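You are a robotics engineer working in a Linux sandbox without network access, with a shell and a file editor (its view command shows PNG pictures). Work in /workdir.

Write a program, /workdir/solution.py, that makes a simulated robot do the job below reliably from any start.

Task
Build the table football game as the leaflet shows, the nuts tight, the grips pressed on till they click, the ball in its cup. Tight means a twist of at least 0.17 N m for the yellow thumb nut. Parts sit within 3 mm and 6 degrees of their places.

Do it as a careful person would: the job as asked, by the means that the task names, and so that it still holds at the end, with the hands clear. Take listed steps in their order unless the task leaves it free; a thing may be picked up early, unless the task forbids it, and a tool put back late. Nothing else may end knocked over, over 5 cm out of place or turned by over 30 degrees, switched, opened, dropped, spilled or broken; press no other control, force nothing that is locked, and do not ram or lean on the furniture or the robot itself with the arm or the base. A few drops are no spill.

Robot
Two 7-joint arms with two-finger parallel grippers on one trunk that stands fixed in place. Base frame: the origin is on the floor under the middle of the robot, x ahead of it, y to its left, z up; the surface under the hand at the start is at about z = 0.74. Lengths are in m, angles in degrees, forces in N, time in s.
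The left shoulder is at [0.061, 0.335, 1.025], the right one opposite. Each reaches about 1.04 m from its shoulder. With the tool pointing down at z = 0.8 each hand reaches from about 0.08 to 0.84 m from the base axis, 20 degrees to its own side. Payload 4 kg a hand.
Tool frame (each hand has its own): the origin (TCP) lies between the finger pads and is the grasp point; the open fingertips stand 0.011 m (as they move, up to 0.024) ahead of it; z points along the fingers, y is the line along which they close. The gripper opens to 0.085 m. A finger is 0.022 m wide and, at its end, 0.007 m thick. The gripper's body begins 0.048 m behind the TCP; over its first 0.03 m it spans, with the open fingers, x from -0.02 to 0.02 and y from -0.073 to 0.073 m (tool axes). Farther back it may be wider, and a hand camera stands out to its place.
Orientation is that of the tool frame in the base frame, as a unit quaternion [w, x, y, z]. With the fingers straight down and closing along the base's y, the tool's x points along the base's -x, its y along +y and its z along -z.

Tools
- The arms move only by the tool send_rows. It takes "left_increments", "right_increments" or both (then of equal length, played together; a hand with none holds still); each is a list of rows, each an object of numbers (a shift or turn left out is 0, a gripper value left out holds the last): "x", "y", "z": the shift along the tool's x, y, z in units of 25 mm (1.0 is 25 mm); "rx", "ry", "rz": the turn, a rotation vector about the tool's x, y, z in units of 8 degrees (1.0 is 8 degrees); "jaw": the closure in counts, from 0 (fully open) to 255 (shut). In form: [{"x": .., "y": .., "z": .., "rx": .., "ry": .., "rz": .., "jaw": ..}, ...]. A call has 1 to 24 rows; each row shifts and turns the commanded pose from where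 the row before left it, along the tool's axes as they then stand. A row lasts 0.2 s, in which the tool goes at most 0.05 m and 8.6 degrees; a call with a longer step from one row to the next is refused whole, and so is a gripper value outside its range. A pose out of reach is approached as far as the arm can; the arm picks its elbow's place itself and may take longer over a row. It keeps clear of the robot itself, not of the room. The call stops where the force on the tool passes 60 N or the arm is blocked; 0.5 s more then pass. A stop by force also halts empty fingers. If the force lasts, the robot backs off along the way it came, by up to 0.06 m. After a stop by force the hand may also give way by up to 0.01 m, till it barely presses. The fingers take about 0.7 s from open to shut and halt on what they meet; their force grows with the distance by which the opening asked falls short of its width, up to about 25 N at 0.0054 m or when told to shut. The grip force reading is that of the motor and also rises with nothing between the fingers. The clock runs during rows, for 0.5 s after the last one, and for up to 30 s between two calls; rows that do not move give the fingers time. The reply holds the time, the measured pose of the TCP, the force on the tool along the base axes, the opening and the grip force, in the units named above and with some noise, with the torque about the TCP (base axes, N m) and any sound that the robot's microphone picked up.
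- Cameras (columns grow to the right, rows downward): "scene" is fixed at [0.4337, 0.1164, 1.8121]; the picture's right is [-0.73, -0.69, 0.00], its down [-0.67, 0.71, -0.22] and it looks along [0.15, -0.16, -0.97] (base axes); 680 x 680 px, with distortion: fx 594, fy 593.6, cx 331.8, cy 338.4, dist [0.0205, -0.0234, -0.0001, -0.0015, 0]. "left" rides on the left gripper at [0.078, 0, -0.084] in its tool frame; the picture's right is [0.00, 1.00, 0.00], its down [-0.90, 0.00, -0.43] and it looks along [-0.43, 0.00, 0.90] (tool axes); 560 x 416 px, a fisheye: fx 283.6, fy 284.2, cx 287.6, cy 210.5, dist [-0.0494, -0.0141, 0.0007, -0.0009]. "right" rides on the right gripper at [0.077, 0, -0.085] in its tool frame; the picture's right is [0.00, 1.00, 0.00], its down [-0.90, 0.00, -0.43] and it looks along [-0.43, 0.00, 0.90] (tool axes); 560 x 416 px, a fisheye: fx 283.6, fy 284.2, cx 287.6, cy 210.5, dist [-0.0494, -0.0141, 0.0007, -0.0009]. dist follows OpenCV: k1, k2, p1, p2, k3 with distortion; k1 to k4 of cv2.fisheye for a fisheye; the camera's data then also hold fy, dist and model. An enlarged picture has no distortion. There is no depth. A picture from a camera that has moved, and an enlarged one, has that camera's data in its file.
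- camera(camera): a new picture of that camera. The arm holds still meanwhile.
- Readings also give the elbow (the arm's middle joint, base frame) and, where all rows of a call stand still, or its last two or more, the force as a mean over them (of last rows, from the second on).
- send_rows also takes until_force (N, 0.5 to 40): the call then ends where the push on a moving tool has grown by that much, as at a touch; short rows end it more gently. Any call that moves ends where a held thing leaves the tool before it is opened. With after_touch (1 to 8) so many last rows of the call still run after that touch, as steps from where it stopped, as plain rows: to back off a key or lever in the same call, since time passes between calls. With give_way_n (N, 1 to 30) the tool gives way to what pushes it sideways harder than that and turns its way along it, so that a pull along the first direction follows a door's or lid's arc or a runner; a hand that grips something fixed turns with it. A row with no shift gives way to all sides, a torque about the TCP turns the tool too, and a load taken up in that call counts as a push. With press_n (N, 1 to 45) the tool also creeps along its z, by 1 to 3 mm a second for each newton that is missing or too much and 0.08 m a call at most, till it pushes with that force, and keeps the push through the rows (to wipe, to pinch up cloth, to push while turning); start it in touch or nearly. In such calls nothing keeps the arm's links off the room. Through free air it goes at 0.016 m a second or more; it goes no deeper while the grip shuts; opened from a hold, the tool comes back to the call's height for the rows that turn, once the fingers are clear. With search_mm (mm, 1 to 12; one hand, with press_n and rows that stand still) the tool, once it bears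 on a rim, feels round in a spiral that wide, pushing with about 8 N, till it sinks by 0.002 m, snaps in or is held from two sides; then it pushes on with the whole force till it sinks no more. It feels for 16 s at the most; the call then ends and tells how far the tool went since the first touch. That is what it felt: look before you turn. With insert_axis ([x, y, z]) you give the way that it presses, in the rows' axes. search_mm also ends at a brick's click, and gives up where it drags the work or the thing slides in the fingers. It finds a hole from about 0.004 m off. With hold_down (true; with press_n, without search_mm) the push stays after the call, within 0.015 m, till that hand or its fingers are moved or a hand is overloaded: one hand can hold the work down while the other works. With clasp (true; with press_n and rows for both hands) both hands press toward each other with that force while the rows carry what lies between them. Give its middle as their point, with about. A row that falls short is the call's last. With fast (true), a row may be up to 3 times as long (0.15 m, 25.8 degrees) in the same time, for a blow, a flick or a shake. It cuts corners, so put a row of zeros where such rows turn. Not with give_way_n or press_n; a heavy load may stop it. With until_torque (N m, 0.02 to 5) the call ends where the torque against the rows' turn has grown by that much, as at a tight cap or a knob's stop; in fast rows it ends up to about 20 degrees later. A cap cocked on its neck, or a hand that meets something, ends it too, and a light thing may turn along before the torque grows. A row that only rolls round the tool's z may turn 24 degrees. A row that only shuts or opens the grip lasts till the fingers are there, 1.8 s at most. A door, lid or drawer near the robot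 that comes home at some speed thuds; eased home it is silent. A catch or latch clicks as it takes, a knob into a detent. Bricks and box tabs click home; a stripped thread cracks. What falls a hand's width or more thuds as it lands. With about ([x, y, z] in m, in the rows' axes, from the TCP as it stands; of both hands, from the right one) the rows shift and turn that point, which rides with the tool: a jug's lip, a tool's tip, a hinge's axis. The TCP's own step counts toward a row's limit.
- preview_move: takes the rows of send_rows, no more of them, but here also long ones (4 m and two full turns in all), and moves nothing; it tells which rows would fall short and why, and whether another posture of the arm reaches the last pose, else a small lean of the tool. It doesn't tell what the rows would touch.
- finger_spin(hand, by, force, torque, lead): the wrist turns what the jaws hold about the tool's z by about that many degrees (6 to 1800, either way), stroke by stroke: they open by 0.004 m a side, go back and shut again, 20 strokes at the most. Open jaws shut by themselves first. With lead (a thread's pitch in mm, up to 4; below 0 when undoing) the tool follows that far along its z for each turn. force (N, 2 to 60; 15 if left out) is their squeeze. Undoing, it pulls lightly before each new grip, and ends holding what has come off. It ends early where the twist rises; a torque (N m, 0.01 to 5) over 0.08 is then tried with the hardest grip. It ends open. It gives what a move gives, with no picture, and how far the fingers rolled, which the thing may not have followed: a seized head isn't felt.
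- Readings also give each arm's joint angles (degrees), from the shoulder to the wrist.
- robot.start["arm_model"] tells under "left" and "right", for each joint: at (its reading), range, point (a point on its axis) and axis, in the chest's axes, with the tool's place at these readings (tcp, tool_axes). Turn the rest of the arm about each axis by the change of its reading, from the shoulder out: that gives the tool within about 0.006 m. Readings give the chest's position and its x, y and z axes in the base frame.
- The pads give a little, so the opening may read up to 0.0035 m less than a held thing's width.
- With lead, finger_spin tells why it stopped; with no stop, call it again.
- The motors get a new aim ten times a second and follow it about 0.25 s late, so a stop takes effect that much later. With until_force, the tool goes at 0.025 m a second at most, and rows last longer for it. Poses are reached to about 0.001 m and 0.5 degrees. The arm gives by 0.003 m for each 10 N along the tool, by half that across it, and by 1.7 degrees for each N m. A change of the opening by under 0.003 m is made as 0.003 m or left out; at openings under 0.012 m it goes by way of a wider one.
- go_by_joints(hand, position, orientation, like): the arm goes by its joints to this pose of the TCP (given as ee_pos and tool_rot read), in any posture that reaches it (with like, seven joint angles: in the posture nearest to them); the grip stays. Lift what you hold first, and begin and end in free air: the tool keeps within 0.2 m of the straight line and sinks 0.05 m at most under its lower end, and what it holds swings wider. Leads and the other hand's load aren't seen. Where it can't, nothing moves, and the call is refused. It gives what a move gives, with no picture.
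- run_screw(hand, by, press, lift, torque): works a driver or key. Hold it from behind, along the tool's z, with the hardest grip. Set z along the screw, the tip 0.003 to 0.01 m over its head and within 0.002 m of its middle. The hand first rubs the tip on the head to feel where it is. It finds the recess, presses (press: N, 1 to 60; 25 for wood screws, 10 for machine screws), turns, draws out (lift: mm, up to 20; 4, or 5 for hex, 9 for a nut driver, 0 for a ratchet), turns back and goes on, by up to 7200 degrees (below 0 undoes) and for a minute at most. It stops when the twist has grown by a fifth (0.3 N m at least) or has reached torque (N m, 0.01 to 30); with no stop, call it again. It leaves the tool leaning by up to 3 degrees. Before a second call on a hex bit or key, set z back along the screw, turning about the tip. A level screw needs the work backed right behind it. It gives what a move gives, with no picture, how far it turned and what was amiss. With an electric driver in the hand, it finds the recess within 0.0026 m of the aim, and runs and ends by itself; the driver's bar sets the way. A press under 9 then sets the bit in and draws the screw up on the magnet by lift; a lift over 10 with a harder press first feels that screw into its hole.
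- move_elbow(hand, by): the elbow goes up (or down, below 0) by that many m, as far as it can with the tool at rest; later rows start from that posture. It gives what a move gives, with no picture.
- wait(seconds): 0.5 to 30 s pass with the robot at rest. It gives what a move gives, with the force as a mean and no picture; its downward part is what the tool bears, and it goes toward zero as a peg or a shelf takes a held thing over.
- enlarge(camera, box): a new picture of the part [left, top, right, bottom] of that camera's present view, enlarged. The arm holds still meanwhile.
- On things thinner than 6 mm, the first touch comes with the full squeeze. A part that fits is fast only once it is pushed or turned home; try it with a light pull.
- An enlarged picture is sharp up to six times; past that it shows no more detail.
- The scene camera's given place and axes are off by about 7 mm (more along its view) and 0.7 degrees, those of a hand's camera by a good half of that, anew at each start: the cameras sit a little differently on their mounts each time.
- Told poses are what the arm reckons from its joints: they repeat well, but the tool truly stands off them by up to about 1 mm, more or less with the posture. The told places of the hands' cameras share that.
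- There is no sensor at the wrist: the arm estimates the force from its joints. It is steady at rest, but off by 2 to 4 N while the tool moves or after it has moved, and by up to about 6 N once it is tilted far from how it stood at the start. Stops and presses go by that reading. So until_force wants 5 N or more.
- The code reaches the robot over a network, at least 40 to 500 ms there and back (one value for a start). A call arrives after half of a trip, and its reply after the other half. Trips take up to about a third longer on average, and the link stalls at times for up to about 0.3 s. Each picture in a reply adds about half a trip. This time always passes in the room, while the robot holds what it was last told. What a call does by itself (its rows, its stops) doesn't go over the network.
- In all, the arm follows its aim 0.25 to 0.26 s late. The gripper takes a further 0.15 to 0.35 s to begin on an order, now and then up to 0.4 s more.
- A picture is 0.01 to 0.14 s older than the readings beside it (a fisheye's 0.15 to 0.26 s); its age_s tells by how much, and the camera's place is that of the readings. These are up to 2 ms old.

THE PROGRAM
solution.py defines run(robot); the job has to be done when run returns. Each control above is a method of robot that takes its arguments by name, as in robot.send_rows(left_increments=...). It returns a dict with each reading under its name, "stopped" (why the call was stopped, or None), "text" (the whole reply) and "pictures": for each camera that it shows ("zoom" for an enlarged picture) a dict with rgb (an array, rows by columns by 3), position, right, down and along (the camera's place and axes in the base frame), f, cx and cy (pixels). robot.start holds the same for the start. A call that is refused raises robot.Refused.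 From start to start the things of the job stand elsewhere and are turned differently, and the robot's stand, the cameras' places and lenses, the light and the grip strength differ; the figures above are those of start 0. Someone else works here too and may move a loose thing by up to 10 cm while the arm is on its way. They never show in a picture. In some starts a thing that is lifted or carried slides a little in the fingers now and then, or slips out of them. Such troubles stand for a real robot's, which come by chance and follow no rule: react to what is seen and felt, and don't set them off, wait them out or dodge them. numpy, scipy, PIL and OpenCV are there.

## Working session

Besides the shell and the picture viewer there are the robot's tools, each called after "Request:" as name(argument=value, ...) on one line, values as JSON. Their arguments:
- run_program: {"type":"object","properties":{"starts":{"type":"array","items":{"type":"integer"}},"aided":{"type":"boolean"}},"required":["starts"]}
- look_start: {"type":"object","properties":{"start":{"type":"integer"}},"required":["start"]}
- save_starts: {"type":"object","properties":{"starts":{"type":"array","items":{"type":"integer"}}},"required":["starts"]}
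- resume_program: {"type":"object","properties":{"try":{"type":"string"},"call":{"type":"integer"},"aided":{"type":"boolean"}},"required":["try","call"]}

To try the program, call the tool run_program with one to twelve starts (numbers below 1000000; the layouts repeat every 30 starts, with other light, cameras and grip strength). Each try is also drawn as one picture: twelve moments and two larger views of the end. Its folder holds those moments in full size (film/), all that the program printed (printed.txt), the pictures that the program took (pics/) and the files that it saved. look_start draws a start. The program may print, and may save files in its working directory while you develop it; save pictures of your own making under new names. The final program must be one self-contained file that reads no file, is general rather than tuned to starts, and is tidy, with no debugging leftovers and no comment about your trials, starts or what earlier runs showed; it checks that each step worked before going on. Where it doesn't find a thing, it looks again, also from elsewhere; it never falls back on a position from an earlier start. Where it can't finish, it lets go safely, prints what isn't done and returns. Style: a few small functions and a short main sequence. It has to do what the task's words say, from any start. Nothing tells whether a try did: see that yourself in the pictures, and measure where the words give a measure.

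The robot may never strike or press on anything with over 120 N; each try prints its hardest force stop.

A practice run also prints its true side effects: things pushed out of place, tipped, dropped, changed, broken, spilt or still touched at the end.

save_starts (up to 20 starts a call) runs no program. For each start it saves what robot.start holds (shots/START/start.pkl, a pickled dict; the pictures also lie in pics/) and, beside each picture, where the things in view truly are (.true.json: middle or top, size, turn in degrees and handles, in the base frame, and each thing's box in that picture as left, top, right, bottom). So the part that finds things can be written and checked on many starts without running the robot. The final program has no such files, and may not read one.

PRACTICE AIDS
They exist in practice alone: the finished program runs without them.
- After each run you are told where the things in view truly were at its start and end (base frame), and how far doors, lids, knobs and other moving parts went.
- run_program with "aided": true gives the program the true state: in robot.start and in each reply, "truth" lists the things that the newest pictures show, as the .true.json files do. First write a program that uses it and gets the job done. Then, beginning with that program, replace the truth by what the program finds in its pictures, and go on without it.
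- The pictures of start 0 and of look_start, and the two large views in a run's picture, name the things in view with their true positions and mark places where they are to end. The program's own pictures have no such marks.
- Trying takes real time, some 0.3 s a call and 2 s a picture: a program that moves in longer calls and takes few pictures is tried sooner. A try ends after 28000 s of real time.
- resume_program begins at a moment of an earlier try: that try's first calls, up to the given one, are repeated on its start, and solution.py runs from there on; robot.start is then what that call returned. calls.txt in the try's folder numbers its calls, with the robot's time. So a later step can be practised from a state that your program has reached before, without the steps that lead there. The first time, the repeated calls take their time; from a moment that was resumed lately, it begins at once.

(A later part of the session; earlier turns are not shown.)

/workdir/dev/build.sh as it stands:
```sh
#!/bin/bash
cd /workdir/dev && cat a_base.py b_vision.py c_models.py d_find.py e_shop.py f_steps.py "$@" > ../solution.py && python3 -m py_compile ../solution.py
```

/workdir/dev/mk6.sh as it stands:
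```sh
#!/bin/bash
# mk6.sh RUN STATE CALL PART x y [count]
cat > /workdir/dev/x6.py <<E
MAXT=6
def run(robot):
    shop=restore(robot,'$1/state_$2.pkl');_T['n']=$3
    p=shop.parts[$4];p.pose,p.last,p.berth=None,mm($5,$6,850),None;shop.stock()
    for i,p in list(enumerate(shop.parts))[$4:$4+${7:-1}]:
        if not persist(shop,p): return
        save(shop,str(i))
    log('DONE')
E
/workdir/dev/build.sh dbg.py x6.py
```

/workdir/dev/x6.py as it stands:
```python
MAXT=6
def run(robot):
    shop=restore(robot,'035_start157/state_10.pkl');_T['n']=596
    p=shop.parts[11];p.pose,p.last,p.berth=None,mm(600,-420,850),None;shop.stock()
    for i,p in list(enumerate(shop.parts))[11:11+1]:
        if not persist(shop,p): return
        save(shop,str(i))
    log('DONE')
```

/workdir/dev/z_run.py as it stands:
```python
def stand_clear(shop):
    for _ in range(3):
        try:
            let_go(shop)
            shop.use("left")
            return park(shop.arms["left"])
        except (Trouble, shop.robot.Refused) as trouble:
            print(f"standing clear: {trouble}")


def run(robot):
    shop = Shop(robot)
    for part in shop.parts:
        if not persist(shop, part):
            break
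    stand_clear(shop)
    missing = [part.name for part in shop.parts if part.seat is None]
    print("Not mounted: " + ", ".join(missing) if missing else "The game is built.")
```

```bash
cd /workdir/runs; cat 036*/log.txt | grep -vE "review|spin|feel" | cut -c1-200; cd ../dev; ./mk6.sh 035_start157 10 596 11 600 -420
```

```text
#518 t0 TROUBLE the thumb nut isn't found
#548 t1286 locate thumb nut (0,None) tilted (0,None) (0,None)
#548 t1286 locate thumb nut (0.7251,[990.7 -221.7 754.0 y44.6]) (0.7251,[990.7 -221.7 754.0 y-135.4]) (0.601,[988.1 -222.1 740.0 y44.8]) tilted (0.747,[988.6 -221.2 735.8 y-130.3 s19.8]) (0.7444,[994.
#555 t1328 locate thumb nut (0.7334,[991.0 -222.1 754.0 y43.6]) (0.7334,[991.0 -222.1 754.0 y-136.4]) (0.5851,[989.1 -222.1 740.0 y59.6]) tilted (0.7486,[989.0 -222.2 736.9 y66.0 s9.6]) (0.7485,[989.3
#555 t1328 slide thumb nut [-96.   0.   0.] 3.391 right [980.8 -222.1 775.3 y90.0 s48.0]
#558 t1343 pressed r [984.7 -222.3 774.8 y89.8 s48.1] off [ 0.5 -0.1  1.1] F [-1.1  1.1  3.4] T [-0.19, -0.01, -0.26] o 0 33.7 J [  6  80 -10  33  35  22  58] None
#559 t1344 pressed r [985.0 -222.8 774.7 y89.7 s48.2] off [ 0.8 -0.6  3. ] F [-0.2  0.6  3.8] T [-0.19, -0.1, -0.25] o 0 33.6 J [  6  80 -10  33  35  22  58] None
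#560 t1349 slid r [889.1 -222.4 774.7 y89.8 s48.5] off [ 0.4 -0.1  1.5] F [ 0.3 -0.8  4.8] T [-0.1, -0.08, -0.13] o 0 34.1 J [18 66 16 70 33 -2 39] None
#571 t1374 locate thumb nut (0.7316,[894.1 -222.5 754.0 y46.2]) (0.7316,[894.1 -222.5 754.0 y-133.8]) (0.5571,[893.7 -222.5 740.0 y44.1]) tilted (0.7553,[895.9 -221.7 754.9 y54.6 s14.8]) (0.7498,[895.
#571 t1374 slid to [991.0 -222.1 754.0 y43.6] [894.1 -222.5 754.0 y46.2]
#571 t1374 route thumb nut right 24.89 24 [884.3 -220.1 766.7 y166.2 s30.0] [664.4 -360.2 761.9 y46.2 s60.0] False
#576 t1409 inspect thumb nut 0.5153 0 [896.2 -223.1 754.0 y-13.8] (0.002172,3.737e-05)
#579 t1416 grasp thumb nut 0.0245 24
#581 t1420 hold thumb nut 0.6241 0.6926 0.8411 [0.01 0.56 0.  ] [ 2.09  0.52 -2.02] -3.572  [ 0.87 -0.13 -0.  ]
#584 t1430 set down r [665.0 -358.7 760.8 y46.3 s63.4] off [0.  0.1 0.7] F [ 0.3 -0.4  4.3] T [-0.32, -0.07, -0.08] o 0.0245 45 J [-64  88 -62  97  -3  12 101] None
#586 t1433 route thumb nut right 15.02 14 [678.0 -346.0 773.1 y-43.8] [674.0 -350.0 773.1 y46.2] False
#591 t1471 inspect thumb nut 0.2061 0.1269 [673.3 -349.4 751.9 y-39.3 s90.0] (0.001669,4.46)
#593 t1474 inspect thumb nut 0.3714 0.1839 [673.0 -348.6 751.9 y-41.2 s90.0] (0.002425,2.65)
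#596 t1482 grasp thumb nut 0.0156 14
#598 t1485 hold thumb nut 0.3755 0.5482 0.7456 [1.12 1.28 0.  ] [ 2.51  1.28 -2.88] 0.6729  [ 0.87 -0.13 -0.  ]
#600 t1493 set down r [670.7 -351.0 773.0 y46.1 s0.7] off [0. 0. 0.] F [-0.2 -0.4  0.6] T [-0.28, -0.09, -0.25] o 0.0156 44.8 J [-17  62 -34  66  34  62  28] stopped in row 3 (right hand): the force o
#602 t1496 route thumb nut right 9.279 24 [663.2 -339.7 768.7 y136.2 s30.0] [665.9 -364.8 761.9 y61.2 s60.0] False
#605 t1510 inspect thumb nut 0.5221 0.5221 [680.1 -353.7 751.9 y-43.5 s90.0] (0.001534,0.2777)
#608 t1518 grasp thumb nut 0.0248 24
#610 t1521 hold thumb nut 0.483 0.7245 0.7727 [-0.86  0.41 -0.  ] [-0.15  0.52 -1.13] -0.2649  [ 0.87 -0.13 -0.  ]
#613 t1531 set down r [665.9 -363.9 761.6 y61.3 s60.3] off [0.1 0.2 0.8] F [ 0.4 -0.5  2. ] T [0.1, -0.19, 0.03] o 0.0245 44.9 J [-61  92 -70  81  22  38  85] None
#615 t1534 route thumb nut right 0.2951 24 [674.0 -350.0 768.4 y1.2] [596.0 -186.5 844.5 y89.4] True
#620 t1545 inspect thumb nut 0.264 0 [672.9 -349.8 740.0 y1.2] (0.00109,2.835e-05)
#622 t1548 inspect thumb nut 0.351 0 [672.9 -349.7 740.0 y1.2] (0.001097,1.323e-05)
#625 t1556 grasp thumb nut 0.0245 24
#627 t1558 hold thumb nut 0.8443 0.8883 0.9281 [-0.04  0.14 -0.  ] [-0.18  0.42 -1.81] 4.011  [ 0.84 -0.1  -0.  ]
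#631 t1566 cabinet 0.7491 [510.5 -55.3 740.0 y-91.0] [-0.34 -0.84  0.  ] -0.3759
#632 t1566 hold thumb nut 0.8986 0.9149 0.9381 [ 0.12  0.06 -0.  ] [-0.2   0.32 -1.72] 4.225  [ 0.82 -0.06 -0.  ]
#638 t1639 KEYS ['stopped', 'text', 'time_s', 'chest position', 'chest axes', 'fingers rolled', 'strokes', 'pictures']
#640 t1752 rolled 2160 the twist at the wrist rose to the torque asked for
#642 t1754 STATE 9
#642 t1754 DONE
```

Request:
resume_program(try="035_start157", call=596)

```text
start 157: the program ran to its end; ended at 2568 s after 311 calls; force stops 0; side effects: tf nut2 is still touched; picture: runs/037_start157/film.png
truly, at the start (base frame, m): football cabinet middle [0.723, 0.069, 0.784], turned -100.0 degrees; red defence rod middle [0.663, 0.334, 0.783], turned -90.0 degrees; blue attack rod middle [0.686, 0.294, 0.783], turned 90.0 degrees; red attack rod middle [0.663, 0.426, 0.783], turned -90.0 degrees; blue defence rod middle [0.686, 0.386, 0.783], turned 90.0 degrees; red goal middle [0.718, -0.386, 0.766], turned -46.0 degrees; red score bar middle [0.495, -0.196, 0.757], turned 6.0 degrees; top rail middle [0.466, 0.062, 0.746], turned 87.0 degrees; blue goal middle [0.587, -0.461, 0.766], turned 24.0 degrees; blue score bar middle [0.535, -0.143, 0.757], turned 4.0 degrees; top rail middle [0.528, 0.113, 0.746], turned -93.0 degrees; small ball middle [0.573, 0.36, 0.795], turned -90.0 degrees; red rod grip middle [0.788, -0.286, 0.749], turned -109.0 degrees; blue rod grip middle [0.658, -0.289, 0.749], turned 71.0 degrees; red rod grip middle [0.565, -0.304, 0.749], turned -104.0 degrees; blue rod grip middle [0.469, -0.305, 0.749], turned 81.0 degrees
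truly, at the end (base frame, m): football cabinet middle [0.497, -0.055, 0.784], turned -91.0 degrees; red defence rod middle [0.502, 0.044, 0.786], turned -91.0 degrees; blue attack rod middle [0.525, -0.023, 0.786], turned 89.0 degrees; red attack rod middle [0.501, -0.087, 0.786], turned -91.0 degrees; blue defence rod middle [0.523, -0.153, 0.786], turned 89.0 degrees; red goal middle [0.513, 0.102, 0.778], turned 89.0 degrees; red score bar middle [0.487, -0.529, 0.757], turned -129.0 degrees; top rail middle [0.426, -0.054, 0.81], turned 89.0 degrees; blue goal middle [0.51, -0.213, 0.778], turned -91.0 degrees; blue score bar middle [0.487, -0.457, 0.757], turned -130.0 degrees; top rail middle [0.598, -0.056, 0.81], turned 90.0 degrees; small ball middle [0.573, 0.36, 0.795], turned -90.0 degrees; red rod grip middle [0.788, -0.286, 0.749], turned -109.0 degrees; blue rod grip middle [0.658, -0.289, 0.749], turned 71.0 degrees; red rod grip middle [0.565, -0.304, 0.749], turned -104.0 degrees; blue rod grip middle [0.469, -0.305, 0.749], turned 81.0 degrees
thumb nut: the thumb nut isn't found
thumb nut: the fingers missed the thumb nut
thumb nut: the thumb nut has slid in the fingers
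thumb nut: the thumb nut has slid in the fingers
thumb nut: the thumb nut has slid in the fingers
thumb nut: the thumb nut has slid in the fingers
thumb nut: the thumb nut has slid in the fingers
```

```bash
cd /workdir/runs; cat 037*/log.txt | grep -vE "review|spin|feel" | cut -c1-200
```

```text
#596 t0 TROUBLE the thumb nut isn't found
#626 t1885 locate thumb nut (0,None) tilted (0,None) (0,None)
#626 t1885 locate thumb nut (0.5749,[990.2 -495.3 751.9 y72.0 s90.0]) (0.5273,[995.2 -480.5 751.9 y-105.2 s90.0]) (0.3119,[996.2 -487.4 740.0 y75.1]) tilted (0.5742,[989.7 -495.4 751.6 y42.4 s83.0]) (
#633 t1925 locate thumb nut (0.5568,[989.3 -496.0 751.9 y-112.0 s90.0]) (0.3946,[995.3 -480.1 751.9 y70.8 s90.0]) (0.2773,[994.6 -487.5 740.0 y75.4]) tilted (0.6667,[988.6 -496.4 752.8 y90.5 s84.6]) (
#633 t1925 slide thumb nut [-92.73  24.85   0.  ] 4.081 right [984.4 -486.0 788.4 y-15.0 s48.0]
#637 t1942 pressed r [987.9 -487.2 787.7 y-15.3 s47.9] off [ 0.3 -0.2  1. ] F [ 1.  -0.8  0.6] T [0.02, -0.05, 0.17] o 0 15 J [ -8  80   0  28  12  24 -16] None
#638 t1943 pressed r [988.6 -487.7 787.6 y-15.4 s48.2] off [ 1.  -0.7  2.9] F [ 0.8 -1.3  1.8] T [-0.04, -0.05, 0.18] o 0 15.2 J [ -8  80   0  28  12  24 -17] None
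#639 t1948 slid r [893.4 -461.5 783.8 y-15.3 s47.8] off [-0.7  0.3 -0.5] F [ 0.5  0.2 -2.5] T [-0.03, -0.22, 0.08] o 0 15.5 J [ -2  65  10  67  11   1 -24] None
#650 t1969 locate thumb nut (0.6282,[977.9 -491.3 751.9 y71.7 s90.0]) (0.4308,[983.3 -475.0 751.9 y71.8 s90.0]) (0.3136,[982.9 -482.1 740.0 y76.2]) tilted (0.6864,[976.8 -491.3 752.8 y51.4 s86.6]) (0.
#650 t1969 slid to [988.6 -496.4 752.8 y90.5 s84.6] [977.9 -491.3 751.9 y71.7 s90.0]
#650 t1969 route thumb nut right 18.18 14 [965.8 -479.9 766.9 y-18.3 s45.0] [710.5 -447.4 772.4 y-6.4 s15.0] False
#655 t2009 inspect thumb nut 0.1459 0.1274 [976.2 -491.1 751.9 y35.0 s90.0] (0.00171,6.619)
#657 t2011 inspect thumb nut 0.2504 0.1216 [976.1 -491.3 751.9 y36.0 s90.0] (0.001803,5.683)
#660 t2019 grasp thumb nut 0.016 14
#660 t2019 TROUBLE the fingers missed the thumb nut
#695 t2082 locate thumb nut (0.6312,[977.6 -491.3 751.9 y-110.9 s90.0]) (0.4358,[983.7 -475.0 751.9 y-109.2 s90.0]) (0.2707,[983.1 -481.7 740.0 y60.5]) tilted (0.6807,[976.6 -491.3 753.5 y113.7 s89.3]
#695 t2082 route thumb nut right 18.56 14 [966.0 -479.4 766.9 y-20.9 s45.0] [716.2 -442.5 772.4 y88.1 s15.0] False
#698 t2117 inspect thumb nut 0.1387 0.1304 [976.2 -491.2 751.9 y34.1 s90.0] (0.001353,4.977)
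#702 t2122 inspect thumb nut 0.2524 0.1109 [976.2 -491.2 751.9 y34.6 s90.0] (0.001377,4.488)
#707 t2132 grasp thumb nut 0.0157 14
#709 t2135 hold thumb nut 0.3235 0.734 0.7657 [ 3.45 -0.24 -0.  ] [ 3.79 -0.15 -1.57] 1.319  [ 0.27  1.05 -0.  ]
#712 t2146 set down r [715.8 -446.2 776.0 y88.4 s14.6] off [0. 0. 0.] F [ 1.2  0.1 -0.4] T [-0.02, 0.18, 0.17] o 0.0157 24.8 J [-15  68 -34  52  48  73  71] stopped in row 3 (right hand): the force on
#714 t2149 route thumb nut right 8.81 24 [698.4 -447.4 765.6 y-1.9 s45.0] [704.3 -440.7 764.6 y148.1 s45.0] False
#718 t2164 inspect thumb nut 0.4287 0.2045 [721.2 -450.3 751.9 y178.7 s90.0] (0.002742,0.5922)
#722 t2172 grasp thumb nut 0.0241 24
#724 t2175 hold thumb nut 0.2572 0.7005 0.8975 [1.49 1.01 0.  ] [-3.96  0.44  7.63] 4.02  [ 0.28  0.93 -0.  ]
#724 t2175 TROUBLE the thumb nut has slid in the fingers
#728 t2184 set down r [695.1 -449.5 768.1 y-1.2 s41.2] off [ 0.1 -0.1 -0.2] F [ 1.2 -0.7 -1.2] T [0.13, 0.1, 0.22] o 0.0241 24.4 J [-16  51  -2 107  24 -19 -12] None
#760 t2240 locate thumb nut (0.5726,[717.6 -449.6 751.9 y179.2 s90.0]) (0.3125,[700.9 -449.2 751.9 y177.7 s90.0]) (0.1948,[706.9 -449.8 740.0 y60.2]) tilted (0.6433,[717.8 -449.9 753.2 y83.4 s88.8]) (
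#760 t2240 route thumb nut right 8.802 24 [692.9 -449.2 765.6 y-0.8 s45.0] [702.4 -446.1 764.6 y172.0 s45.0] False
#764 t2261 inspect thumb nut 0.3747 0.2268 [717.3 -450.0 751.9 y178.8 s90.0] (0.0005109,0.3864)
#766 t2264 inspect thumb nut 0.4359 0.2187 [717.3 -450.1 751.9 y178.4 s90.0] (0.0005759,0.8149)
#769 t2272 grasp thumb nut 0.0241 24
#771 t2275 hold thumb nut 0.2159 0.7115 0.8986 [1.38 0.93 0.  ] [-3.83  0.39  7.31] 4.245  [ 0.28  0.93 -0.  ]
#771 t2275 TROUBLE the thumb nut has slid in the fingers
#775 t2284 set down r [691.2 -448.9 767.4 y-1.6 s40.8] off [ 0.2  0.  -0. ] F [ 0.4 -1.8 -0.7] T [-0.04, -0.06, 0.15] o 0.0241 24.9 J [-24  52 -13 107   3 -17  14] None
#807 t2340 locate thumb nut (0.6243,[713.5 -449.2 751.9 y179.3 s90.0]) (0.4587,[697.8 -449.1 751.9 y1.0 s90.0]) (0.2567,[703.8 -448.7 740.0 y60.3]) tilted (0.6448,[713.5 -449.2 752.6 y-179.5 s88.4]) (
#807 t2340 route thumb nut right 8.803 24 [688.9 -448.9 765.6 y-0.7 s45.0] [701.8 -443.7 764.6 y152.7 s45.0] False
#810 t2360 inspect thumb nut 0.3873 0.2401 [713.1 -449.4 751.9 y178.3 s90.0] (0.0004281,0.9741)
#812 t2362 inspect thumb nut 0.467 0.2326 [713.1 -449.4 751.9 y177.8 s90.0] (0.0004373,1.47)
#817 t2373 grasp thumb nut 0.0241 24
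#819 t2376 hold thumb nut 0.2602 0.7074 0.8562 [1.93 0.95 0.  ] [-2.17  0.59  4.89] 5.452  [ 0.28  0.93 -0.  ]
#819 t2376 TROUBLE the thumb nut has slid in the fingers
#823 t2385 set down r [687.7 -447.5 768.1 y-2.3 s39.9] off [0.1 0.1 1.3] F [-1.  -2.   1.4] T [0.13, -0.13, 0.44] o 0.0241 25.2 J [-20  51  -9 107  10 -16   5] None
#851 t2435 locate thumb nut (0.6296,[710.5 -447.8 751.9 y-179.7 s90.0]) (0.3609,[692.9 -447.8 751.9 y-0.4 s90.0]) (0.2059,[699.5 -448.0 740.0 y16.2]) tilted (0.6723,[710.6 -447.7 753.9 y-29.2 s89.2]) 
#851 t2435 route thumb nut right 8.789 24 [685.8 -447.9 765.6 y0.3 s45.0] [696.4 -446.0 764.6 y171.7 s45.0] False
#854 t2457 inspect thumb nut 0.3832 0.2493 [709.6 -448.2 751.9 y178.8 s90.0] (0.0009416,1.546)
#856 t2459 inspect thumb nut 0.4316 0.214 [709.6 -448.3 751.9 y178.1 s90.0] (0.0009968,2.195)
#861 t2470 grasp thumb nut 0.0241 24
#863 t2473 hold thumb nut 0.2774 0.7 0.8743 [1.27 0.89 0.  ] [-4.14  0.35  7.6 ] 4.518  [ 0.28  0.93 -0.  ]
#863 t2473 TROUBLE the thumb nut has slid in the fingers
#867 t2482 set down r [683.3 -447.2 768.0 y-1.5 s40.6] off [ 0.2 -0.1  0.2] F [ 1.4 -1.4 -1.9] T [0.04, -0.05, 0.52] o 0.0241 24.7 J [-24  51 -14 108   3 -18  15] None
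#897 t2534 locate thumb nut (0.605,[704.8 -447.3 751.9 y-1.7 s90.0]) (0.3246,[687.1 -446.7 751.9 y177.4 s90.0]) (0.1764,[693.6 -447.2 740.0 y15.0]) tilted (0.6436,[704.8 -447.3 753.7 y-11.1 s88.5]) (0
#897 t2534 route thumb nut right 8.78 24 [680.2 -446.6 765.6 y-1.7 s45.0] [690.6 -451.0 764.6 y-167.3 s45.0] False
#901 t2557 inspect thumb nut 0.4128 0.2254 [703.9 -447.8 751.9 y178.8 s90.0] (0.001046,0.4491)
#905 t2565 grasp thumb nut 0.0241 24
#907 t2568 hold thumb nut 0.2526 0.7029 0.8979 [1.98 0.99 0.  ] [-3.64  0.41  7.86] 4.373  [ 0.28  0.93 -0.  ]
#907 t2568 TROUBLE the thumb nut has slid in the fingers
```

```bash
cd /workdir; ls dev; wc -l dev/[a-f]_*.py dev/z_run.py; cat dev/final.sh dev/build.sh
```

```text
[ctx3] grip slides on freely, force only in last 1.5mm, snap between 9 and 25 N; arms soft (0.55 mm/N) -> push both hands by position. search_mm tilts tool 9deg: avoid for grips. nut total roll ~2170deg. full run ~20 min real. log/show calls must stay on own lines (stripped mechanically).
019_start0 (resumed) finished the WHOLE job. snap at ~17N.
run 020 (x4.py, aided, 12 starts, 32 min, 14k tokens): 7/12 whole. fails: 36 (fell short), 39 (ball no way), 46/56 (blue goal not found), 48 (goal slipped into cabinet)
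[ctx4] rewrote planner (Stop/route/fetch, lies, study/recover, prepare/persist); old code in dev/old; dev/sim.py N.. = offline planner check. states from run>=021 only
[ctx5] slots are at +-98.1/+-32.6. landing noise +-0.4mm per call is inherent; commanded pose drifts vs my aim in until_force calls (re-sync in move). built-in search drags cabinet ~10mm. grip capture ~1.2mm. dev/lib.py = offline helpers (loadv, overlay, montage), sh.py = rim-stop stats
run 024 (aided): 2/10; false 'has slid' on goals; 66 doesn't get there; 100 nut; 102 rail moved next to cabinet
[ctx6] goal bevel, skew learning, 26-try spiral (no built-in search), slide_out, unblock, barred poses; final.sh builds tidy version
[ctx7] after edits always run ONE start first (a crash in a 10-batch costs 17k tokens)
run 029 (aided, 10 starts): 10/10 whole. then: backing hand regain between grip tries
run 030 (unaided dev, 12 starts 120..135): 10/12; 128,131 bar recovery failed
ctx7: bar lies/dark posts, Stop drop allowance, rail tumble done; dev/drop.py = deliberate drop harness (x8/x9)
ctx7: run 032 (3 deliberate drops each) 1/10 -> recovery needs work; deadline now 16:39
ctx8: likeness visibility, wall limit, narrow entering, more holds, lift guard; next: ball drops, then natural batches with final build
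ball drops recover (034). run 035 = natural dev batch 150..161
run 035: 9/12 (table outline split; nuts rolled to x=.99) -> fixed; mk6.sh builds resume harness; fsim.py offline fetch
a_base.py
b_vision.py
bench.py
build.sh
c_models.py
d1.py
d10.py
d11.py
d2.py
d3.py
d4.py
d5.py
d6.py
d7.py
d8.py
d9.py
d_find.py
dbg.py
dims.py
drop.py
e1.py
e2.py
e3.py
e4.py
e5.py
e6.py
e7.py
e_shop.py
ed.py
f_steps.py
final.sh
fsim.py
g1.py
g2.py
g3.py
g4.py
g5.py
lib.py
lib0.py
m0.png
m1.png
mk6.sh
mont.py
mountL23.pkl
mountR23.pkl
old
q1.py
q10.py
q11.py
q12.py
q13.py
q14.py
q15.py
q2.py
q3.py
q4.py
q5.py
q6.py
q7.py
q8.py
q9.py
rect.py
s1.txt
s2.txt
sh.py
sim.py
sim2.py
sim3.py
st.py
t0.py
t1.py
t2.py
v.png
v.py
w.py
x1.py
x10.py
x2.py
x3.py
x4.py
x5.py
x6.py
x7.py
x8.py
x9.py
z_run.py
  225 dev/a_base.py
  186 dev/b_vision.py
  232 dev/c_models.py
  134 dev/d_find.py
  552 dev/e_shop.py
  360 dev/f_steps.py
   18 dev/z_run.py
 1707 total
#!/bin/bash
cd /workdir/dev && cat a_base.py b_vision.py c_models.py d_find.py e_shop.py f_steps.py z_run.py | grep -vE '^\s*(log\(|show\(|save\(|strict\(|log_)' > ../solution.py && python3 -m py_compile ../solution.py && python3 -m pyflakes ../solution.py 2>/dev/null; wc -l ../solution.py
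#!/bin/bash
cd /workdir/dev && cat a_base.py b_vision.py c_models.py d_find.py e_shop.py f_steps.py "$@" > ../solution.py && python3 -m py_compile ../solution.py
```

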